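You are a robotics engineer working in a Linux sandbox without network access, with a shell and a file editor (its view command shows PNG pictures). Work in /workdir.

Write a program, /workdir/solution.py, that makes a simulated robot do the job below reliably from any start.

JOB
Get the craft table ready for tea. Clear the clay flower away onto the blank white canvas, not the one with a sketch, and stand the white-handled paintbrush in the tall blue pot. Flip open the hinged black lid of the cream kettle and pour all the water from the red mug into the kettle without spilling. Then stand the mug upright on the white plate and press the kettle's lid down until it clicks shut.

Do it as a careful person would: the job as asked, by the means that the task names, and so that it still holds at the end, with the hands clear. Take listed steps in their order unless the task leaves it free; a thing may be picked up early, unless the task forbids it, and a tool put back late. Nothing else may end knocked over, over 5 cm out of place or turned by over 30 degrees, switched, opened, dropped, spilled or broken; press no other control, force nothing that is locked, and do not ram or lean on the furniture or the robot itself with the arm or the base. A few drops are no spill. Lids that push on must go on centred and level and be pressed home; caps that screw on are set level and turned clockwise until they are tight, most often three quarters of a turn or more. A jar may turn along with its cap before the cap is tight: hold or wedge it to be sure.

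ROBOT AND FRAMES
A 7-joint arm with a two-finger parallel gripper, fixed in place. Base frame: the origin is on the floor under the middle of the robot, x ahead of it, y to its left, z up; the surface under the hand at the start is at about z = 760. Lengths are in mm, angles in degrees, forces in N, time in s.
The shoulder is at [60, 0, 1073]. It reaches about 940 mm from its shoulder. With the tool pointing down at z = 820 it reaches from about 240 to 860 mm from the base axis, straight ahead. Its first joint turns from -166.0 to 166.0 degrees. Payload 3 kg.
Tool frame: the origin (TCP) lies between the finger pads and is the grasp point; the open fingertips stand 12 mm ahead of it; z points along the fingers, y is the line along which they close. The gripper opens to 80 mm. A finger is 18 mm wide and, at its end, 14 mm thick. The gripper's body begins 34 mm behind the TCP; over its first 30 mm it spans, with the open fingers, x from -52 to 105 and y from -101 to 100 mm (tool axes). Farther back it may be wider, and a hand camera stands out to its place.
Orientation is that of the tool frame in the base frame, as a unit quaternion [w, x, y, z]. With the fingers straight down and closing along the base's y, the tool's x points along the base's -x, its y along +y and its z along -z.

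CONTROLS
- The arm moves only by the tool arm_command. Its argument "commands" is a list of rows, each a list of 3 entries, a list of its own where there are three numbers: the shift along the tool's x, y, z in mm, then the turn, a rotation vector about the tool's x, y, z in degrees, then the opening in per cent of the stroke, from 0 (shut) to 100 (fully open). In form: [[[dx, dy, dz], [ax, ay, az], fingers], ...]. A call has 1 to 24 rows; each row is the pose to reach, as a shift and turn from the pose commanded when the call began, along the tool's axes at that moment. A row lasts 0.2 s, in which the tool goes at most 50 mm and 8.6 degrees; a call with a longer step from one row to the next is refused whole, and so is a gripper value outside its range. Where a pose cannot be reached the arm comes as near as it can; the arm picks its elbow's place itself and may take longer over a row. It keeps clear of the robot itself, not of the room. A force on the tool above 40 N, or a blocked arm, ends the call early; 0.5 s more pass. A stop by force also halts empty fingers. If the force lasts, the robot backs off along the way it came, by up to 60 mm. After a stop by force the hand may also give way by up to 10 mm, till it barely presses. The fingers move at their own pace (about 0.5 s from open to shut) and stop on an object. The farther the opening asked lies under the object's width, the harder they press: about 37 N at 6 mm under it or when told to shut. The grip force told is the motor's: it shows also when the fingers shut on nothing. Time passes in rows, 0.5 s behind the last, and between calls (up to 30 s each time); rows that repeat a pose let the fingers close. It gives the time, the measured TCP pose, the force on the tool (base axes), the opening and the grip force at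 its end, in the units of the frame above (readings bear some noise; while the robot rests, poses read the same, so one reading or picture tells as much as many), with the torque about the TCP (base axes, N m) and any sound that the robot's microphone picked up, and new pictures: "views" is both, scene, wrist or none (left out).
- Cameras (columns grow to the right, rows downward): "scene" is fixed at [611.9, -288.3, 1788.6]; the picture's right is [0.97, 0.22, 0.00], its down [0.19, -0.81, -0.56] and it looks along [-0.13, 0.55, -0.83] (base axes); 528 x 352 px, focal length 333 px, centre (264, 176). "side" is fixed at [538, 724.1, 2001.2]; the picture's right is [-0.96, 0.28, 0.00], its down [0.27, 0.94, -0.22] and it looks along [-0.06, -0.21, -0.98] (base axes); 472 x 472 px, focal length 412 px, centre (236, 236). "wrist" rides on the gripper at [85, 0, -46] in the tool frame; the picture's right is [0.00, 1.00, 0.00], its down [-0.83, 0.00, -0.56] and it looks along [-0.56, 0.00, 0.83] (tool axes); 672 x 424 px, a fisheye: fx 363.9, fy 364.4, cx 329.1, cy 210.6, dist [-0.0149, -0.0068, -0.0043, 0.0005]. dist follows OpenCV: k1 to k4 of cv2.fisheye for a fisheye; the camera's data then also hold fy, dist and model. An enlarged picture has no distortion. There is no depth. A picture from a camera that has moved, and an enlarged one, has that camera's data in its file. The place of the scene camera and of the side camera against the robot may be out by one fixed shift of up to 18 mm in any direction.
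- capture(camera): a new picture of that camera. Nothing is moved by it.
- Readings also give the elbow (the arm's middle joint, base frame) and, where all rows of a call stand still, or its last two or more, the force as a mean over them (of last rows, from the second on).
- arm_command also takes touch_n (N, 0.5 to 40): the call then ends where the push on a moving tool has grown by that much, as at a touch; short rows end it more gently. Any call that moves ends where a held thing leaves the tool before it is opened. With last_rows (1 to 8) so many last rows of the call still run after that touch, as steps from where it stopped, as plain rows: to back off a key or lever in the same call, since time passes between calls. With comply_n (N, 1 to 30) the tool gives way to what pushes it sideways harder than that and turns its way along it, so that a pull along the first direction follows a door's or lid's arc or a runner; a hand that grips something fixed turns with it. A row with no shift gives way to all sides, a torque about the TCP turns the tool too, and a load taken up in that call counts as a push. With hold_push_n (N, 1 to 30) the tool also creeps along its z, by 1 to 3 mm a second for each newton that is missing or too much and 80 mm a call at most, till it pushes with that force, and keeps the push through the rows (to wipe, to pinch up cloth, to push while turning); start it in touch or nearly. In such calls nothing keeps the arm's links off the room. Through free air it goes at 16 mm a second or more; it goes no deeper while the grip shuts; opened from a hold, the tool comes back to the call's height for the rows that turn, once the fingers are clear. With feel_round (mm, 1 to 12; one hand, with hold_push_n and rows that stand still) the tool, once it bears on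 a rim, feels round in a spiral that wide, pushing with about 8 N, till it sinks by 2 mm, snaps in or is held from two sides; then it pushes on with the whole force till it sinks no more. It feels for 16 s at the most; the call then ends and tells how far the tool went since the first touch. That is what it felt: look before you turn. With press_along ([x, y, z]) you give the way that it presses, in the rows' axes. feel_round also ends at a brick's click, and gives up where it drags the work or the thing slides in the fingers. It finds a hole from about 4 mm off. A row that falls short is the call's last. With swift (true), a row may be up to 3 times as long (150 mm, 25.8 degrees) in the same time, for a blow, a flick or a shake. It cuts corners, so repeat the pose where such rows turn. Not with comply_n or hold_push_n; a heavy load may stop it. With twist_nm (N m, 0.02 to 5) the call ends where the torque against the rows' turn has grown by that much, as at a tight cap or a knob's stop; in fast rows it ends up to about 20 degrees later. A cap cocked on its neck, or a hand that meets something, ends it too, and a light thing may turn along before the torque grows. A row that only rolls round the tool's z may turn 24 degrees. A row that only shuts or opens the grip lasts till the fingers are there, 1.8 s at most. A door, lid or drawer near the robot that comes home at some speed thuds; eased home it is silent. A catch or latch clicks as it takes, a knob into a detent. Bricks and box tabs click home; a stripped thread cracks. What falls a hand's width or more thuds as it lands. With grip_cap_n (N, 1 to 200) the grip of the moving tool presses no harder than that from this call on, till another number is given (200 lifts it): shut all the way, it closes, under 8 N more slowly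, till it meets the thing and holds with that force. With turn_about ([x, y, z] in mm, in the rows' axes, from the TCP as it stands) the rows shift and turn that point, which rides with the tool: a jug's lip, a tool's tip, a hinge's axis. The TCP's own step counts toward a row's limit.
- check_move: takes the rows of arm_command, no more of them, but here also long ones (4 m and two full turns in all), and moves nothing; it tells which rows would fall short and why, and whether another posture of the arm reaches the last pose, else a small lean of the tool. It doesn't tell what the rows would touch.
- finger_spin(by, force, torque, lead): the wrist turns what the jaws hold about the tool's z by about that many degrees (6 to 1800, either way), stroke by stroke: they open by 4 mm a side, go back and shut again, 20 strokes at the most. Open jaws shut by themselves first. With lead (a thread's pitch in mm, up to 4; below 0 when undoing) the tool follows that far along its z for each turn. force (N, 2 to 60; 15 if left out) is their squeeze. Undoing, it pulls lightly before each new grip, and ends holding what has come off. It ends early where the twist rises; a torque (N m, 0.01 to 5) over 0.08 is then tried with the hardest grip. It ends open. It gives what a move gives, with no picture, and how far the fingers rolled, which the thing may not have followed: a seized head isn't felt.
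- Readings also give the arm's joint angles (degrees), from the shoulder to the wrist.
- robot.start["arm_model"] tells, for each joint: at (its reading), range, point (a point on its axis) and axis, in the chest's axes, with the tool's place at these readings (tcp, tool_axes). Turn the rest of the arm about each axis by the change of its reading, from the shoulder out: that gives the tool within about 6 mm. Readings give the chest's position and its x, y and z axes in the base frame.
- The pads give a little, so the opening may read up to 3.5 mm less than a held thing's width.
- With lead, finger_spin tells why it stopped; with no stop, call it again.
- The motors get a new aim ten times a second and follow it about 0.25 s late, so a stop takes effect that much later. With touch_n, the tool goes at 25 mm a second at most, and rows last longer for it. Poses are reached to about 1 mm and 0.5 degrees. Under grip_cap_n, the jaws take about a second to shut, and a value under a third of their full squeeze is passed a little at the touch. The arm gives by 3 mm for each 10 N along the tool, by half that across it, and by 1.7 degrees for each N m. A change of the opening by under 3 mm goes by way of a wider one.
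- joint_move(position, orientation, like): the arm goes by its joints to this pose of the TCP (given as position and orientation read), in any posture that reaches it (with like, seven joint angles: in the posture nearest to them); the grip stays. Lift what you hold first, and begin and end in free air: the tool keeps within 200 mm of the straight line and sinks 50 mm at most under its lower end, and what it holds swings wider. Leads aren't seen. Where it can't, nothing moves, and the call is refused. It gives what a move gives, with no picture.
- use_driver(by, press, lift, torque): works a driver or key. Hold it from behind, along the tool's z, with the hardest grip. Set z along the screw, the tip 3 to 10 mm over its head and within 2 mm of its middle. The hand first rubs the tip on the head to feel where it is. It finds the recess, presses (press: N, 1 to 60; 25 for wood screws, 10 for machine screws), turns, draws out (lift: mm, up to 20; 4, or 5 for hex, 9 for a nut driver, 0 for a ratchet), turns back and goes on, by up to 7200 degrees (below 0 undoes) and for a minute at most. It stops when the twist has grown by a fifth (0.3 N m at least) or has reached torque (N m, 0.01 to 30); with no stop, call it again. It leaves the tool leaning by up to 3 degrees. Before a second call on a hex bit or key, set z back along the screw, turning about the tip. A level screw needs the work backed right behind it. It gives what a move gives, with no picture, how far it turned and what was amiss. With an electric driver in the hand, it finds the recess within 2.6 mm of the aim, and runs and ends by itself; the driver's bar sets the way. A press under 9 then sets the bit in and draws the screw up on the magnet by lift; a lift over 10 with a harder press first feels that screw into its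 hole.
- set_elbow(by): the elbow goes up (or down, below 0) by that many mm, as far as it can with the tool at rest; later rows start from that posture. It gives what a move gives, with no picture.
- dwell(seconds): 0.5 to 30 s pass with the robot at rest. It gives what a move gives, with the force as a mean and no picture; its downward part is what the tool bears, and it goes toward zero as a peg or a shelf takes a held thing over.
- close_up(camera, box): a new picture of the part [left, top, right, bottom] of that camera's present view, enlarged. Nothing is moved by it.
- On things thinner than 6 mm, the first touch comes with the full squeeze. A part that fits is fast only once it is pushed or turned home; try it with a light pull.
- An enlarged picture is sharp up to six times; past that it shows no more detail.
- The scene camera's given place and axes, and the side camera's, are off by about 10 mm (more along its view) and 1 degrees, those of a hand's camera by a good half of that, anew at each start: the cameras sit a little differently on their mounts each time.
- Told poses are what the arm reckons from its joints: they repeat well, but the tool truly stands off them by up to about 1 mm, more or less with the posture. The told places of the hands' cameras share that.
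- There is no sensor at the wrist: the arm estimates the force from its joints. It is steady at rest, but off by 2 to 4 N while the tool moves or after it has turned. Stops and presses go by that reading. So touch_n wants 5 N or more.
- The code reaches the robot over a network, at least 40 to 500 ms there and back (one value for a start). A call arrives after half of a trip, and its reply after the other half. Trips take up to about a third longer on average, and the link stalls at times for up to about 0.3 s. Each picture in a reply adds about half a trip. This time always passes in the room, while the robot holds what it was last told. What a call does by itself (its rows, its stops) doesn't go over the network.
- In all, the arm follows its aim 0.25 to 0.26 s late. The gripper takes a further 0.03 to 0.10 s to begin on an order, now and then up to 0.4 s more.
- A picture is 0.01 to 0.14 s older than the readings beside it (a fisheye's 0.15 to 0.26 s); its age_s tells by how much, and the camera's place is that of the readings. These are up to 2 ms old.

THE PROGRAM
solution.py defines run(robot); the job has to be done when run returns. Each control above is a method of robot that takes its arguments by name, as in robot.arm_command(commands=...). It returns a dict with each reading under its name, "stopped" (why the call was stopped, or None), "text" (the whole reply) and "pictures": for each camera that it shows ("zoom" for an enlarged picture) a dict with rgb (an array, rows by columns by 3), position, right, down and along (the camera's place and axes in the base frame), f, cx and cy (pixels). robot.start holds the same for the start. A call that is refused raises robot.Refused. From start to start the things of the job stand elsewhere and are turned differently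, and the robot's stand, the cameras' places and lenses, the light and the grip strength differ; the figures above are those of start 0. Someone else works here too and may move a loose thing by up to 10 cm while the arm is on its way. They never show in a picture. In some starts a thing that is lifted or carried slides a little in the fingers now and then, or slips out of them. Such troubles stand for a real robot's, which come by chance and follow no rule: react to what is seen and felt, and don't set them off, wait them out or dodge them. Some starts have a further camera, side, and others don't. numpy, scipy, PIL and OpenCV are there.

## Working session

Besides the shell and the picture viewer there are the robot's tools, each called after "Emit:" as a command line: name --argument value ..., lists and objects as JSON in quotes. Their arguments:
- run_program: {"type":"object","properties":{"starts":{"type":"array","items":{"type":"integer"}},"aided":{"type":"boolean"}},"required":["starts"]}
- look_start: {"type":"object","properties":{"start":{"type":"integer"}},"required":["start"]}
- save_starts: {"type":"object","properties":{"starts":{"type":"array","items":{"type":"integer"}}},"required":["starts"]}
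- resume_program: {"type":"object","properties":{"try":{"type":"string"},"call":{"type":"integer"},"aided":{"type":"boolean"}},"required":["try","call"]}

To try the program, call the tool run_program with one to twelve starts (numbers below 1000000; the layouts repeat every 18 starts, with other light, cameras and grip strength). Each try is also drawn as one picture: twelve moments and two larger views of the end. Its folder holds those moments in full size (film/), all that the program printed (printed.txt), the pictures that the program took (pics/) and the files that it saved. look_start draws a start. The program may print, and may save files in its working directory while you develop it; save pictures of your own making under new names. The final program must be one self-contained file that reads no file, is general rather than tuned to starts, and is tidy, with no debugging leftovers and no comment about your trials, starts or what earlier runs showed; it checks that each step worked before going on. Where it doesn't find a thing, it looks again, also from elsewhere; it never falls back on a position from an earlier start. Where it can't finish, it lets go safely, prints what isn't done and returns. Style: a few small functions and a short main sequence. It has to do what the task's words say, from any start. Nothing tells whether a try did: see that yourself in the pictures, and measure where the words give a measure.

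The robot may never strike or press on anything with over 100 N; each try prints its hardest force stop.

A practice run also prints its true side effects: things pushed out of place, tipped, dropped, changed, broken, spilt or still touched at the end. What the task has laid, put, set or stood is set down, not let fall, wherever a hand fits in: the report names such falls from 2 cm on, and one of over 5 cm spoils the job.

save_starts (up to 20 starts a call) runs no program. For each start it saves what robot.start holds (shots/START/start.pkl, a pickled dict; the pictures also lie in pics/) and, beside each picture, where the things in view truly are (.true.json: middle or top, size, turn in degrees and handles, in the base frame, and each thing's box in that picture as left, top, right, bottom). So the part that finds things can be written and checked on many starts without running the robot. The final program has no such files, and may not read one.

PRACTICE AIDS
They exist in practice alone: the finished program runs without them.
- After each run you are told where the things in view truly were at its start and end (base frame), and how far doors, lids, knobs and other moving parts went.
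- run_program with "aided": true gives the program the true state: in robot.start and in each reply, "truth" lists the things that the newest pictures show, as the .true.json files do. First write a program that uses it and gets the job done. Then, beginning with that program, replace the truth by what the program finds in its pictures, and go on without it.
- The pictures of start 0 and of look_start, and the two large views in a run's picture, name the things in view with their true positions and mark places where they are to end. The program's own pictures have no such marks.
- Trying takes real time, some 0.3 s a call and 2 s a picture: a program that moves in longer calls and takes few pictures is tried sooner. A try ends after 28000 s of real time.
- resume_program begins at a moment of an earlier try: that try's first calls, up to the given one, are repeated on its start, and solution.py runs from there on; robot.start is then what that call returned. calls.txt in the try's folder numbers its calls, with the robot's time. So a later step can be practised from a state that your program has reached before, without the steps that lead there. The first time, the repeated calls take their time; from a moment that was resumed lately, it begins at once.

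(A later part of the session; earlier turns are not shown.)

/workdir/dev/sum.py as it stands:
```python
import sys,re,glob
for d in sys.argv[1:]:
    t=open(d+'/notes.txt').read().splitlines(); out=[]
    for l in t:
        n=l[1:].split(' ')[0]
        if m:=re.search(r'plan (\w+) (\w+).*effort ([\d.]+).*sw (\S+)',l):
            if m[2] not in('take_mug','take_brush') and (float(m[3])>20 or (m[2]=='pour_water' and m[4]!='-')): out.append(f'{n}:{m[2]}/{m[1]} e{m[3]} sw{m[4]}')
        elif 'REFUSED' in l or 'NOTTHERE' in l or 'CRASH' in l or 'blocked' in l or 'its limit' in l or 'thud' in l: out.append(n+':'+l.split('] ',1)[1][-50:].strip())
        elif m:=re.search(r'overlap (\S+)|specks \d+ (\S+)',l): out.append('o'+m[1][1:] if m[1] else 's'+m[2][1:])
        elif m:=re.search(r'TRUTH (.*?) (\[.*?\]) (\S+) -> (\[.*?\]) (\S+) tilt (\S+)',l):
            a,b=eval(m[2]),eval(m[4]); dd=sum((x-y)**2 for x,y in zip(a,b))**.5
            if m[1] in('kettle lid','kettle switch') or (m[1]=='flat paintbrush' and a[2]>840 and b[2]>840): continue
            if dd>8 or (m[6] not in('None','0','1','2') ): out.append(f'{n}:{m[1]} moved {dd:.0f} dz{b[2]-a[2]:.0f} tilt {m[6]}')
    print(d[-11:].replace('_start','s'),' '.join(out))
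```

Emit:
run_program --starts '[91,92,95,110]' --aided true

```text
start 91: the program ran to its end; ended at 1092 s after 689 calls; force stops 0; side effects: none; picture: runs/034_start91/film.png
truly, at the start (base frame, mm): clay flower middle [699.0, 381.0, 789.0], turned -180.0 degrees; blank canvas middle [694.0, 51.0, 768.0], turned -91.0 degrees; flat paintbrush middle [587.0, 343.0, 772.0], turned -101.0 degrees; brush pot top [903.0, 101.0, 764.0], turned -7.0 degrees; kettle lid middle [364.0, 449.0, 959.0], turned to -0.0 degrees (shut 0.0, open 82.0); mug middle [343.0, 248.0, 807.0], turned -64.0 degrees; kettle middle [336.0, 450.0, 858.0], turned -180.0 degrees; side plate middle [400.0, 754.0, 770.0], turned 47.0 degrees
truly, at the end (base frame, mm): clay flower middle [672.0, 45.0, 794.0], turned 134.0 degrees; blank canvas middle [694.0, 51.0, 768.0], turned -91.0 degrees; flat paintbrush middle [922.0, 91.0, 845.0], turned -42.0 degrees; kettle lid middle [365.0, 450.0, 959.0], turned to -0.0 degrees (shut 0.0, open 82.0); mug middle [385.0, 747.0, 814.0], turned -165.0 degrees; kettle middle [337.0, 450.0, 858.0], turned -179.0 degrees; side plate middle [400.0, 754.0, 770.0], turned 47.0 degrees; kettle switch middle [312.0, 546.0, 782.0], turned to 0.0 degrees (shut 0.0, open 14.0); water pot middle [643.0, 634.0, 800.0], turned -180.0 degrees; tea biscuit middle [674.0, 788.0, 792.0], turned 177.0 degrees; tea biscuit middle [681.0, 773.0, 790.0], turned 177.0 degrees; grape middle [691.0, 741.0, 785.0], turned -180.0 degrees; grape middle [704.0, 733.0, 799.0], turned -180.0 degrees; tea biscuit middle [693.0, 796.0, 789.0], turned 177.0 degrees; grape middle [725.0, 742.0, 822.0], turned -180.0 degrees; grape middle [714.0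, 749.0, 806.0], turned -180.0 degrees
truly, parts that move: kettle lid turns from 0 (shut) to 82 (open) degrees: -0 at the start, -0 to 82 on the way, -0 at the end; kettle switch turns from 0 (shut) to 14 (open) degrees: -0 at the start, -0 to -0 on the way, 0 at the end; silver bottle flip lid turns from 0 (shut) to 150 (open) degrees: -0 at the start, -0 to -0 on the way, -0 at the end; dryer switch turns from -10 (shut) to 10 (open) degrees: -10 at the start, -10 to -10 on the way, -10 at the end; dryer heat dial turns from -50 (shut) to 50 (open) degrees: -50 at the start, -50 to -50 on the way, -50 at the end; ivory bottle flip lid turns from 0 (shut) to 150 (open) degrees: -0 at the start, -0 to -0 on the way, -0 at the end; stone taupe bottle flip lid turns from 0 (shut) to 150 (open) degrees: -0 at the start, -0 to -0 on the way, -0 at the end; right table drawer slides from 0 (shut) to 330 (open) mm: 0 at the start, 0 to 0 on the way, 0 at the end
kind 0
Setback while trying to lay the clay flower on the blank canvas: the flower has been moved
Setback while trying to stand the white-handled paintbrush in the blue pot: the brush has been moved
Setback while trying to flip the kettle's lid open: the kettle has been moved
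Setback while trying to pour the water from the red mug into the kettle: the mug has been moved

start 92: the program ran to its end; ended at 1427 s after 694 calls; force stops 0; side effects: none; picture: runs/034_start92/film.png
truly, at the start (base frame, mm): clay flower middle [749.0, 381.0, 789.0], turned -180.0 degrees; blank canvas middle [725.0, 30.0, 768.0], turned -102.0 degrees; flat paintbrush middle [611.0, 362.0, 772.0], turned 51.0 degrees; brush pot top [890.0, 74.0, 764.0], turned 48.0 degrees; kettle lid middle [393.0, 418.0, 959.0], turned to -0.0 degrees (shut 0.0, open 82.0); mug middle [480.0, 183.0, 807.0], turned -106.0 degrees; kettle middle [393.0, 446.0, 858.0], turned 93.0 degrees; side plate middle [474.0, 725.0, 770.0], turned -63.0 degrees
truly, at the end (base frame, mm): clay flower middle [700.0, 25.0, 794.0], turned 167.0 degrees; blank canvas middle [725.0, 30.0, 768.0], turned -102.0 degrees; flat paintbrush middle [902.0, 56.0, 845.0], turned -47.0 degrees; brush pot top [890.0, 74.0, 764.0], turned 48.0 degrees; kettle lid middle [394.0, 417.0, 959.0], turned to -0.0 degrees (shut 0.0, open 82.0); mug middle [460.0, 719.0, 814.0], turned -166.0 degrees; kettle middle [394.0, 445.0, 858.0], turned 92.0 degrees; side plate middle [474.0, 725.0, 770.0], turned -63.0 degrees; kettle switch middle [489.0, 472.0, 782.0], turned to 0.0 degrees (shut 0.0, open 14.0); water pot middle [693.0, 634.0, 800.0], turned -180.0 degrees; tea biscuit middle [724.0, 788.0, 792.0], turned 177.0 degrees; tea biscuit middle [731.0, 773.0, 790.0], turned 177.0 degrees; grape middle [741.0, 741.0, 785.0], turned -180.0 degrees; grape middle [754.0, 733.0, 799.0], turned -180.0 degrees; grape middle [775.0, 742.0, 822.0], turned -180.0 degrees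; grape middle [767.0, 717.0, 807.0], turned -180.0 degrees
truly, parts that move: kettle lid turns from 0 (shut) to 82 (open) degrees: -0 at the start, -0 to 82 on the way, -0 at the end; kettle switch turns from 0 (shut) to 14 (open) degrees: -0 at the start, -0 to -0 on the way, 0 at the end; silver bottle flip lid turns from 0 (shut) to 150 (open) degrees: -0 at the start, -0 to -0 on the way, -0 at the end; dryer switch turns from -10 (shut) to 10 (open) degrees: -10 at the start, -10 to -10 on the way, -10 at the end; dryer heat dial turns from -50 (shut) to 50 (open) degrees: -50 at the start, -50 to -50 on the way, -50 at the end; ivory bottle flip lid turns from 0 (shut) to 150 (open) degrees: -0 at the start, -0 to -0 on the way, -0 at the end; stone taupe bottle flip lid turns from 0 (shut) to 150 (open) degrees: -0 at the start, -0 to -0 on the way, -0 at the end; raw sienna bottle flip lid turns from 0 (shut) to 150 (open) degrees: 0 at the start, 0 to 0 on the way, 0 at the end
kind 0
Setback while trying to lay the clay flower on the blank canvas: the flower has been moved
Setback while trying to stand the white-handled paintbrush in the blue pot: the brush has been moved
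Setback while trying to flip the kettle's lid open: the kettle has been moved
Setback while trying to pour the water from the red mug into the kettle: the mug has been moved
Setback while trying to pour the water from the red mug into the kettle: what is held has turned in the fingers

start 95: the program ran to its end; ended at 1364 s after 702 calls; force stops 0; side effects: none; picture: runs/034_start95/film.png
truly, at the start (base frame, mm): clay flower middle [699.0, 331.0, 789.0], turned -180.0 degrees; blank canvas middle [683.0, -5.0, 768.0], turned 6.0 degrees; flat paintbrush middle [555.0, 203.0, 772.0], turned 62.0 degrees; brush pot top [967.0, 34.0, 764.0], turned 115.0 degrees; kettle lid middle [343.0, 424.0, 959.0], turned to -0.0 degrees (shut 0.0, open 82.0); mug middle [379.0, 83.0, 807.0], turned -173.0 degrees; kettle middle [315.0, 418.0, 858.0], turned -168.0 degrees; side plate middle [320.0, 779.0, 770.0], turned -46.0 degrees
truly, at the end (base frame, mm): clay flower middle [661.0, -9.0, 794.0], turned -164.0 degrees; blank canvas middle [683.0, -5.0, 768.0], turned 6.0 degrees; flat paintbrush middle [987.0, 41.0, 845.0], turned 23.0 degrees; brush pot top [967.0, 34.0, 764.0], turned 115.0 degrees; kettle lid middle [346.0, 423.0, 959.0], turned to -0.0 degrees (shut 0.0, open 82.0); mug middle [313.0, 794.0, 814.0], turned 131.0 degrees; kettle middle [319.0, 417.0, 858.0], turned -165.0 degrees; side plate middle [320.0, 779.0, 770.0], turned -46.0 degrees; kettle switch middle [271.0, 504.0, 782.0], turned to 0.0 degrees (shut 0.0, open 14.0)
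truly, parts that move: kettle lid turns from 0 (shut) to 82 (open) degrees: -0 at the start, -0 to 81.9 on the way, -0 at the end; kettle switch turns from 0 (shut) to 14 (open) degrees: -0 at the start, -0 to -0 on the way, 0 at the end; silver bottle flip lid turns from 0 (shut) to 150 (open) degrees: -0 at the start, -0 to -0 on the way, -0 at the end; dryer switch turns from -10 (shut) to 10 (open) degrees: -10 at the start, -10 to -10 on the way, -10 at the end; ivory bottle flip lid turns from 0 (shut) to 150 (open) degrees: -0 at the start, -0 to -0 on the way, -0 at the end; dryer heat dial turns from -50 (shut) to 50 (open) degrees: -50 at the start, -50 to -50 on the way, -50 at the end; stone taupe bottle flip lid turns from 0 (shut) to 150 (open) degrees: -0 at the start, -0 to -0 on the way, -0 at the end; slate grey bottle flip lid turns from 0 (shut) to 150 (open) degrees: 0 at the start, 0 to 0 on the way, 0 at the end
kind 1
Setback while trying to lay the clay flower on the blank canvas: injected
Setback while trying to stand the white-handled paintbrush in the blue pot: injected
Setback while trying to pour the water from the red mug into the kettle: injected
Setback while trying to pour the water from the red mug into the kettle: stopped in row 11: the held thing left the tool; the commanded pose is now the measured one
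Setback while trying to stand the mug on the white plate: injected

start 110: the program ran to its end; ended at 1142 s after 642 calls; force stops 0; side effects: none; picture: runs/034_start110/film.png
truly, at the start (base frame, mm): clay flower middle [750.0, 381.0, 789.0], turned 180.0 degrees; blank canvas middle [725.0, 30.0, 768.0], turned -102.0 degrees; flat paintbrush middle [611.0, 362.0, 772.0], turned 51.0 degrees; brush pot top [890.0, 74.0, 764.0], turned 48.0 degrees; kettle lid middle [393.0, 418.0, 959.0], turned to -0.0 degrees (shut 0.0, open 82.0); mug middle [480.0, 183.0, 807.0], turned -106.0 degrees; kettle middle [393.0, 446.0, 858.0], turned 93.0 degrees; side plate middle [474.0, 725.0, 770.0], turned -63.0 degrees
truly, at the end (base frame, mm): clay flower middle [702.0, 26.0, 794.0], turned 165.0 degrees; blank canvas middle [725.0, 30.0, 768.0], turned -102.0 degrees; flat paintbrush middle [902.0, 56.0, 845.0], turned -47.0 degrees; brush pot top [890.0, 74.0, 764.0], turned 48.0 degrees; kettle lid middle [395.0, 417.0, 959.0], turned to -0.0 degrees (shut 0.0, open 82.0); mug middle [458.0, 722.0, 814.0], turned 177.0 degrees; kettle middle [391.0, 445.0, 858.0], turned 98.0 degrees; side plate middle [474.0, 725.0, 770.0], turned -63.0 degrees; kettle switch middle [483.0, 483.0, 782.0], turned to 0.0 degrees (shut 0.0, open 14.0); water pot middle [693.0, 634.0, 800.0], turned 180.0 degrees; tea biscuit middle [725.0, 788.0, 792.0], turned 177.0 degrees; tea biscuit middle [732.0, 772.0, 790.0], turned 177.0 degrees; grape middle [741.0, 741.0, 785.0], turned 180.0 degrees; grape middle [755.0, 733.0, 799.0], turned 180.0 degrees; grape middle [775.0, 742.0, 822.0], turned 180.0 degrees; grape middle [768.0, 716.0, 807.0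], turned 180.0 degrees
truly, parts that move: kettle lid turns from 0 (shut) to 82 (open) degrees: -0 at the start, -0 to 82 on the way, -0 at the end; kettle switch turns from 0 (shut) to 14 (open) degrees: -0 at the start, -0 to -0 on the way, 0 at the end; dryer switch turns from -10 (shut) to 10 (open) degrees: -10 at the start, -10 to -10 on the way, -10 at the end; silver bottle flip lid turns from 0 (shut) to 150 (open) degrees: -0 at the start, -0 to -0 on the way, -0 at the end; dryer heat dial turns from -50 (shut) to 50 (open) degrees: -50 at the start, -50 to -50 on the way, -50 at the end; ivory bottle flip lid turns from 0 (shut) to 150 (open) degrees: -0 at the start, -0 to -0 on the way, -0 at the end; stone taupe bottle flip lid turns from 0 (shut) to 150 (open) degrees: -0 at the start, -0 to -0 on the way, -0 at the end; raw sienna bottle flip lid turns from 0 (shut) to 150 (open) degrees: 0 at the start, 0 to 0 on the way, 0 at the end
kind 1
Setback while trying to lay the clay flower on the blank canvas: injected
Setback while trying to stand the white-handled paintbrush in the blue pot: injected
Setback while trying to pour the water from the red mug into the kettle: injected
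Setback while trying to stand the mug on the white plate: injected
```

```bash
cd /workdir && export OMP_NUM_THREADS=1 OPENBLAS_NUM_THREADS=1 && python dev/sum.py runs/034* | head -80; sh mk.sh; wc -l solution.py; awk 'length>120' solution.py; cat mk.sh
```

```text
34s110 s.94 s.93 s.05 o.92 425:pour_water/kettle e0.2 sw0 o.94 o.92
034s91 s.94 s.91 s.09 o.92 583:pour_water/kettle e0.0 sw0
034s92 s.89 s.92 s.08 o.92 581:pour_water/kettle e0.2 sw0
034s95 s.84 s.90 s.09 o.88 427:pour_water/kettle e0.0 sw0 o.89 o.89 581:mug moved 15 dz-4 tilt 0 o.88
1379 /workdir/solution.py
1379 solution.py
cat /workdir/src/*.py $1 > /workdir/solution.py && python -m py_compile /workdir/solution.py && wc -l /workdir/solution.py
```

```bash
cd /workdir && sed -n 1,480p solution.py
```

```text
"""Gets the craft table ready for tea. Lengths are in mm, angles in degrees, poses are 4 x 4 matrices."""
import functools
import itertools
from collections import namedtuple

import cv2
import numpy as np
from scipy import ndimage
from scipy.optimize import least_squares
from scipy.spatial import cKDTree
from scipy.spatial.transform import Rotation

TABLE = 760.0
TRAVEL_HEIGHT = TABLE + 450
REACH = 1080
MIDDLE_TWIST = 45
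X, Y, Z = np.eye(3)
NO_POINTS = np.zeros((0, 3))


class Setback(Exception):
    """A step did not work out."""


class Blocked(Setback):
    """The arm did not get to where it was sent."""


class BadHold(Setback):
    """The target cannot be reached with the thing held as it is."""


class Lost(Setback):
    """A thing was not found anywhere."""


def require(condition, trouble, kind=Setback):
    if not condition:
        raise kind(trouble)


# ---------------------------------------------------------------- geometry

def norm(v):
    return np.linalg.norm(v, axis=-1)


def unit(v):
    return v / (norm(v)[..., None] + 1e-12)


def heading(angle):
    a = np.radians(angle)
    return np.stack([np.cos(a), np.sin(a), np.zeros_like(a)], axis=-1)


def bearing(v):
    return np.degrees(np.arctan2(v[..., 1], v[..., 0]))


def wrapped(angle):
    return (angle + 180) % 360 - 180


def shift(v):
    pose = np.eye(4)
    pose[:3, 3] = v
    return pose


def turn(axis, angle):
    pose = np.eye(4)
    pose[:3, :3] = cv2.Rodrigues(np.radians(angle) * np.asarray(axis, float))[0]
    return pose


def place(pose):
    return pose[..., :3, 3]


def carried(pose, points):
    """Points given in a pose's own axes, in the axes that the pose is given in."""
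    return points @ np.swapaxes(pose[..., :3, :3], -1, -2) + place(pose)[..., None, :]


def between(a, b, part):
    """The poses this part of the way from the poses a to the poses b."""
    spin = Rotation.from_matrix(np.swapaxes(a[..., :3, :3], -1, -2) @ b[..., :3, :3]).as_rotvec()
    pose = a + (b - a) * part
    pose[..., :3, :3] = a[..., :3, :3] @ Rotation.from_rotvec(spin * part).as_matrix()
    return pose


def apart(a, b):
    """The distance and the angle between poses."""
    cosine = ((a[..., :3, :3] * b[..., :3, :3]).sum(axis=(-1, -2)) - 1) / 2
    return norm(place(b) - place(a)), np.degrees(np.arccos(np.clip(cosine, -1, 1)))


def duration(a, b):
    """How many rows it takes from pose to pose at an easy pace."""
    distance, angle = apart(a, b)
    return np.hypot(distance / 30, angle / 5)


def pointing(at, yaw, lean=0):
    """A tool pose with the fingers down, leaning towards yaw, and the camera on the side behind them."""
    return shift(at) @ turn(Z, yaw) @ turn(Y, 180 - lean)


def raised(pose, by):
    return shift(by * Z) @ pose


def backed(pose, by):
    return pose @ shift(-by * Z)


def yaw_and_lean(pose):
    yaw = bearing(pose[:3, 1]) - 90
    return yaw, np.degrees(np.arctan2(pose[:3, 2] @ heading(yaw), -pose[2, 2]))


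def twist_of(pose):
    """How far the hand is turned against its bearing, counted without a jump within the wrist's range."""
    return wrapped(yaw_and_lean(pose)[0] - bearing(place(pose)) - MIDDLE_TWIST) + MIDDLE_TWIST


def sweep(a, b, count=5):
    """Poses high above the table that lead round the robot from a to b without winding up the wrist."""
    def polar(pose):
        around = bearing(place(pose))
        past_wrist = 200 * pose[:3, 2] @ heading(around)
        radius = np.clip(norm(pose[:2, 3]), max(380, 280 + past_wrist), min(620, 690 + past_wrist))
        return around, radius, max(pose[2, 3], TRAVEL_HEIGHT), twist_of(pose), yaw_and_lean(pose)[1]

    return [pointing(radius * heading(around) + height * Z, around + twist, lean)
            for around, radius, height, twist, lean in np.linspace(polar(a), polar(b), count)]


def overhead(pose):
    """The nearest pose from which the hand can travel."""
    return sweep(pose, pose, 1)[0]


def ring(radius, height, count=36, first=0, last=360):
    return radius * heading(first + (np.arange(count) + 0.5) * (last - first) / count) + height * Z


def beads(radius, middles):
    """Balls, each as x, y, z and radius."""
    return np.c_[middles, np.full(len(middles), radius)]


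def balls(radius, a, b=None, count=1):
    """A row of balls from a to b."""
    return beads(radius, np.linspace(a, a if b is None else b, count))


# ---------------------------------------------------------------- the arm

CAMERA = balls(23, (94, 0, -72))
HAND = np.vstack([
    balls(20, (0, -85, -53), (0, 85, -53), 9), balls(29, (0, -75, -85), (0, 75, -85), 5),
    balls(18, (-40, 0, -62), (-40, 0, -82), 2), CAMERA, balls(12, (60, 0, -90)),
    balls(30, (0, -62, -128), (0, 62, -128), 2), balls(50, (0, 0, -135), (0, 0, -250), 3)])
LIMB_RADII = np.array([58, 58, 58, 58, 70, 70, 95, 95])


def fingers(width):
    return np.vstack([balls(10, (0, side * (width / 2 + 7), 3), (0, side * (width / 2 + 17), -27), 3)
                      for side in (-1, 1)])


class Chain:
    """The arm's kinematics, for many postures at once."""

    def __init__(self, start):
        model = start["arm_model"]
        chest = shift(start["chest position"])
        chest[:3, :3] = np.transpose(start["chest axes"])
        tool = shift(model["tcp"])
        tool[:3, :3] = np.transpose(model["tool_axes"])
        self.tool = chest @ tool
        self.points = carried(chest, np.array(model["point"]))
        self.axes = unit(np.array(model["axis"])) @ chest[:3, :3].T
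        self.at = np.array(model["at"])
        self.low, self.high = np.transpose(model["range"])

    def forward(self, q):
        """The tool's pose, and a point and an axis for each joint."""
        link = np.tile(np.eye(4), (len(q), 1, 1))
        points, axes = [], []
        for point, axis, angle in zip(self.points, self.axes, np.radians(q - self.at).T[..., None, None]):
            points.append(link[:, :3, :3] @ point + place(link))
            axes.append(link[:, :3, :3] @ axis)
            k = np.cross(np.eye(3), axis)
            link[:, :3, :3] = link[:, :3, :3] @ (np.eye(3) + np.sin(angle) * k + (1 - np.cos(angle)) * (k @ k))
            link[:, :3, 3] = points[-1] - link[:, :3, :3] @ point
        return link @ self.tool, np.stack(points, 1), np.stack(axes, 1)

    def track(self, q, goal, rounds):
        """The postures that the least joint motion brings to the goal poses, and by how much they miss."""
        for _ in range(rounds):
            tool, points, axes = self.forward(q)
            spin = Rotation.from_matrix(goal[:, :3, :3] @ np.swapaxes(tool[:, :3, :3], 1, 2)).as_rotvec()
            error = np.c_[(place(goal) - place(tool)) / 300, spin]
            effect = np.concatenate([np.cross(axes, place(tool)[:, None] - points) / 300, axes], axis=2)
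            step = effect @ np.linalg.solve(np.swapaxes(effect, 1, 2) @ effect + 1e-3 * np.eye(6), error[..., None])
            step = np.degrees(step[..., 0])
            q = np.clip(q + step / np.maximum(1, norm(step) / 30)[:, None], self.low, self.high)
        return q, 300 * norm(error)

    def posture(self, goal, swing):
        """Postures for the goal poses with the elbow up and swung aside by about so much."""
        towards = bearing(place(goal) - 150 * goal[:, :3, 2] - self.points[0])
        yaw = np.degrees(np.arctan2(-goal[:, 1, 0] - goal[:, 0, 1], goal[:, 1, 1] - goal[:, 0, 0]))
        middle = (self.low[6] + self.high[6]) / 2
        q = np.tile([0.0, 0, 0, 110, 0, 70, 0], (len(goal), 1))
        q[:, 0], q[:, 2], q[:, 6] = towards + swing, -swing, wrapped(towards - yaw - middle) + middle
        return self.track(q, goal, 14)[0]

    def limbs(self, q):
        """The middles of balls that cover the arm from the wrist to the elbow."""
        _, points, axes = self.forward(q)
        forearm = [points[:, 4] - back * axes[:, 4] + aside * axes[:, 5]
                   for back, aside in ((0, 0), (0, 72), (80, 60), (160, 25), (230, 0), (310, 0))]
        elbow = [points[:, 3] + aside * axes[:, 3] for aside in (-45, 45)]
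        return np.stack(forearm + elbow, 1)

    def strain(self, q):
        """Grows from zero near the joints' stops, with a straight elbow or wrist, and with the elbow far back."""
        to_stop = np.minimum(q - self.low, self.high - q).min(axis=1)
        lacks = 18 - to_stop, 42 - q[:, 3], 22 - q[:, 5], -45 - q[:, 1]
        return sum((np.maximum(0, lack) / 12) ** 2 for lack in lacks)


class Arm:
    """Moves the tool to poses in the base frame and keeps the newest reading."""

    def __init__(self, robot):
        self.robot = robot
        self.chain = Chain(robot.start)
        self.opening = 100.0
        self.sounds = ""
        self.read(robot.start)

    def read(self, reply):
        self.pose = shift(reply["position"])
        self.pose[:3, :3] = Rotation.from_quat(np.roll(reply["orientation"], -1)).as_matrix()
        self.joints = np.array(reply["joint angles"])
        self.width = reply["gripper_width"]
        self.sounds += str(reply.get("heard", ""))
        return reply["stopped"]

    def call(self, control, **arguments):
        """Gives the reason if the call was stopped or refused."""
        try:
            return self.read(control(**arguments))
        except self.robot.Refused as refusal:
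            return str(refusal)

    def rows(self, poses, **options):
        steps = np.linalg.inv(self.pose) @ np.array(poses)
        spins = Rotation.from_matrix(steps[:, :3, :3]).as_rotvec(degrees=True)
        rows = [[step.tolist(), spin.tolist(), self.opening] for step, spin in zip(place(steps), spins)]
        return self.call(self.robot.arm_command, commands=rows, **options)

    def move(self, *goals, pace=1.0):
        """Goes straight from goal to goal, starting and stopping softly."""
        way = np.array([self.pose, *goals])
        times = np.cumsum([0, *(duration(way[:-1], way[1:]) / pace + 0.01)])
        count = int(times[-1]) + 2
        calls = -(-count // 24)
        ease = (1 - np.cos(np.linspace(0, np.pi, -(-count // calls) + 1)[1:])) / 2
        for call in range(calls):
            marks = np.interp((call + ease) / calls * times[-1], times, np.arange(len(way))) - 1e-9
            poses = [between(way[int(mark)], way[int(mark) + 1], mark % 1) for mark in marks]
            stopped = self.rows(poses)
            if stopped or max(apart(self.pose, poses[-1])) > 10:
                raise Blocked(stopped or "the arm fell short")

    def feel(self, goal, force=7):
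        """Creeps towards the goal; tells whether something was touched on the way."""
        count = int(np.clip(apart(self.pose, goal)[0] / 2, 2, 24))
        parts = np.linspace(0, 1, count + 1)[1:]
        stopped = self.rows([between(self.pose, goal, part) for part in parts], touch_n=force)
        require("blocked" not in str(stopped), stopped, Blocked)
        return bool(stopped)

    def jaws(self, width, force=200):
        self.opening = float(np.clip(width / 0.8, 0, 100))
        self.rows([self.pose] * 2, grip_cap_n=force)

    def raise_elbow(self):
        self.call(self.robot.set_elbow, by=300)

    def joint_move(self, goal, posture):
        quaternion = np.roll(Rotation.from_matrix(goal[:3, :3]).as_quat(), 1)
        return self.call(self.robot.joint_move, position=place(goal).tolist(), orientation=quaternion.tolist(),
                         like=(self.chain.posture(goal[None], 0)[0] if posture is None else posture).tolist())

    def swing_to(self, goal, posture=None):
        """Goes by the joints, if need be by way of a pose in which the upper arm is upright and free to turn."""
        if self.joint_move(goal, posture):
            around = bearing(place(self.pose))
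            upright = pointing(620 * heading(around) + TRAVEL_HEIGHT * Z, around + MIDDLE_TWIST)
            self.move(*sweep(self.pose, upright))
            self.raise_elbow()
            if self.joint_move(upright, None) or self.joint_move(goal, posture):
                self.move(*sweep(self.pose, goal), goal)


# ---------------------------------------------------------------- pictures

class View:
    """A picture with its camera's geometry. The hand and what it holds are masked out."""

    def __init__(self, picture, tool, riding, mount, cast):
        self.tool, self.riding = tool, riding
        self.rgb = np.ascontiguousarray(picture["rgb"])
        self.focal = np.array([picture["f"], picture.get("fy", picture["f"])])
        self.middle = np.array([picture["cx"], picture["cy"]])
        self.bend = picture.get("dist")
        self.told = shift(picture["position"])
        self.told[:3, :3] = np.transpose([picture[axis] for axis in ("right", "down", "along")])
        self.adjust(mount, cast)

    def mounted(self, mount):
        """The camera's pose if it sits on the hand shifted and turned by these six numbers."""
        error = shift(mount[:3]) @ turn(mount[3:], 1)
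        return self.tool @ error @ np.linalg.inv(self.tool) @ self.told

    def adjust(self, mount, cast):
        self.pose = self.mounted(mount)
        towards = carried(np.linalg.inv(self.pose) @ self.tool, self.riding[:, :3])
        limit = np.sqrt(np.maximum(0, norm(towards) ** 2 - self.riding[:, 3] ** 2))
        free = (self.rays(self.lattice()) @ towards.T < limit).all(axis=-1)
        free = cv2.resize(np.float32(free), self.rgb.shape[1::-1])
        balanced = np.minimum(self.rgb / cast, 255 / cast.max())
        self.layers = np.float32(np.dstack([balanced / np.percentile(balanced.max(axis=-1), 95), free]))

    def lattice(self):
        """Every fourth pixel."""
        return np.dstack(np.meshgrid(*(np.arange(1.5, length, 4) for length in self.rgb.shape[1::-1])))

    def rays(self, pixels):
        """Unit rays in the camera's own axes."""
        flat = (pixels - self.middle) / self.focal
        if self.bend is not None:
            flat = cv2.fisheye.undistortPoints(flat.reshape(1, -1, 2), np.eye(3), self.bend).reshape(flat.shape)
        return unit(np.concatenate([flat, np.ones_like(flat[..., :1])], axis=-1))

    def pixels(self, x, y, z):
        """The column and the row at which points of the base frame show."""
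        right, down, along = (row[0] * x + (row[1] * y + (row[2] * z + row[3]))
                              for row in np.linalg.inv(self.pose)[:3].tolist())
        scale = 1 / np.maximum(along, 1)
        if self.bend is not None:
            radius = np.sqrt(right * right + down * down) + 1e-6
            angle = np.arctan(radius * scale)
            scale = angle / radius * np.polyval(np.float32([*self.bend[::-1], 1]), angle * angle)
        return [np.float32(np.clip(side * scale * f + c, -9, 9999))
                for side, f, c in zip((right, down), self.focal.tolist(), self.middle.tolist())]

    def plan(self, middle, cells, step):
        """The picture as seen from straight above on a level square (rows along y), and where that is in view."""
        side = np.float32(np.arange(-cells, cells + 1) * step)
        x, y, z = middle.tolist()
        blur = 0.4 * step * self.focal[0] / norm(middle - place(self.pose))
        layers = cv2.GaussianBlur(self.layers, (0, 0), blur) if blur > 0.5 else self.layers
        found = cv2.remap(layers, *self.pixels(x + side[None], y + side[:, None], z), cv2.INTER_LINEAR)
        return found[..., :3], found[..., 3] > 0.98


def colour_cast(views):
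    """The tint that grey and white things have in these pictures."""
    colours = np.vstack([view.rgb[::3, ::3].reshape(-1, 3) for view in views]).astype(float)
    colours = colours[(colours.min(axis=1) > 90) & (colours.max(axis=1) < 235)]
    colours, cast = colours / colours[:, 1:2], np.ones(3)
    for spread in (0.28, 0.16, 0.12):
        cast = np.median(colours[np.ptp(colours / cast, axis=1) < spread], axis=0)
    return cast


def calibrate(views):
    """How the camera sits on the hand: the mount with which rays to the same features meet."""
    sift, features, pairs = cv2.SIFT_create(1500, contrastThreshold=0.02), [], []
    for view in views:
        spots, looks = sift.detectAndCompute(cv2.cvtColor(view.rgb, cv2.COLOR_RGB2GRAY), np.uint8(view.layers[..., 3]))
        features.append((view.rays(cv2.KeyPoint_convert(spots)), looks))

    def misses(mount, pairs):
        poses, out = [view.mounted(mount) for view in views], []
        for i, j, rays_i, rays_j in pairs:
            a, b = rays_i @ poses[i][:3, :3].T, rays_j @ poses[j][:3, :3].T
            base = unit(place(poses[j]) - place(poses[i]))
            across_a, across_b = np.cross(base, a), np.cross(base, b)
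            out.append(np.degrees((across_a * b).sum(axis=1) / np.hypot(norm(across_a), norm(across_b))))
        return np.concatenate(out)

    for i, j in itertools.combinations(range(len(views)), 2):
        nearest = cv2.BFMatcher().knnMatch(features[i][1], features[j][1], k=2)
        same = [(best.queryIdx, best.trainIdx) for best, second in nearest if best.distance < 0.7 * second.distance]
        if len(same) >= 10:
            a, b = (features[k][0][list(rows)] for k, rows in zip((i, j), zip(*same)))
            likely = abs(misses(np.zeros(6), [(i, j, a, b)])) < 2
            pairs.append((i, j, a[likely], b[likely]))
    mount = np.zeros(6)
    for loss in ("soft_l1", "cauchy"):
        mount = least_squares(misses, mount, loss=loss, f_scale=0.08, args=(pairs,)).x
    return mount


def raised_points(view, others):
    """Points of whatever stands up from the table, found as the height at which the views agree."""
    eye, size = place(view.pose), view.rgb.shape[1::-1]
    rays = view.rays(view.lattice()) @ view.pose[:3, :3].T
    slope = np.float32(rays / np.maximum(-rays[..., 2:], 0.1))
    heights = np.arange(-8, 310, 6)

    def pattern(source, height):
        points = np.float32(eye + slope * (eye[2] - TABLE - height))
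        spots = [cv2.resize(side, size) for side in source.pixels(*np.moveaxis(points, -1, 0))]
        red, _, _, shown = cv2.split(cv2.remap(source.layers, *spots, cv2.INTER_LINEAR))
        detail = cv2.log(cv2.GaussianBlur(red + 0.15, (0, 0), 1))
        return detail - cv2.blur(detail, (9, 9)), cv2.erode(shown, np.ones((13, 13))) > 0.98

    def overlap(a, b):
        return cv2.blur(a * b, (9, 9))

    own, seen = pattern(view, 0)
    strength, agreement = overlap(own, own), []
    for height in heights:
        votes = np.array([shown * overlap(own, other) / np.sqrt(strength * overlap(other, other) + 2e-8)
                          for other, shown in (pattern(source, height) for source in others)])
        agreement.append((votes.sum(axis=0) - votes.min(axis=0)) / (len(votes) - 1))
    best, score = heights[np.argmax(agreement, axis=0)], np.max(agreement, axis=0)
    rival = np.max([(abs(best - height) > 20) * votes for height, votes in zip(heights, agreement)], axis=0)
    sure = seen & (score > 0.75) & (score > rival + 0.15) & (best > 30) & (best < heights[-1])
    points = eye + cv2.resize(slope, size)[sure] * (eye[2] - TABLE - best[sure, None])
    cells, counts = np.unique(np.round(points / 6), axis=0, return_counts=True)
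    cells = 6 * cells[counts > 3]
    near, around = (cKDTree(cells).query_ball_point(cells, reach, return_length=True) for reach in (15, 32))
    return cells[(near > 5) & (around > (cells[:, 2] - TABLE) / 12)]


# ---------------------------------------------------------------- what the things look like

def ramp(value, zero, one):
    return np.clip((value - zero) / (one - zero), 0, 1)


def brightness(r, g, b):
    return np.maximum(np.maximum(r, g), b) + 0.02


def saturation(r, g, b):
    return 1 - (np.minimum(np.minimum(r, g), b) + 0.02) / brightness(r, g, b)


def white(*rgb):
    return ramp(saturation(*rgb), 0.26, 0.16) * ramp(brightness(*rgb), 0.35, 0.8)


def grey(*rgb):
    return ramp(saturation(*rgb), 0.36, 0.22)


def black(*rgb):
    return ramp(saturation(*rgb), 0.4, 0.25) * ramp(brightness(*rgb), 0.62, 0.42)


def red(r, g, b):
    return ramp(r / (g + 0.02), 1.4, 1.9)


def blue(r, g, b):
    return ramp((b - r) / (b + 0.05), 0.06, 0.18) * ramp(g / (b + 0.01), 0.6, 0.75) * ramp(b, 0.85, 0.65)
```

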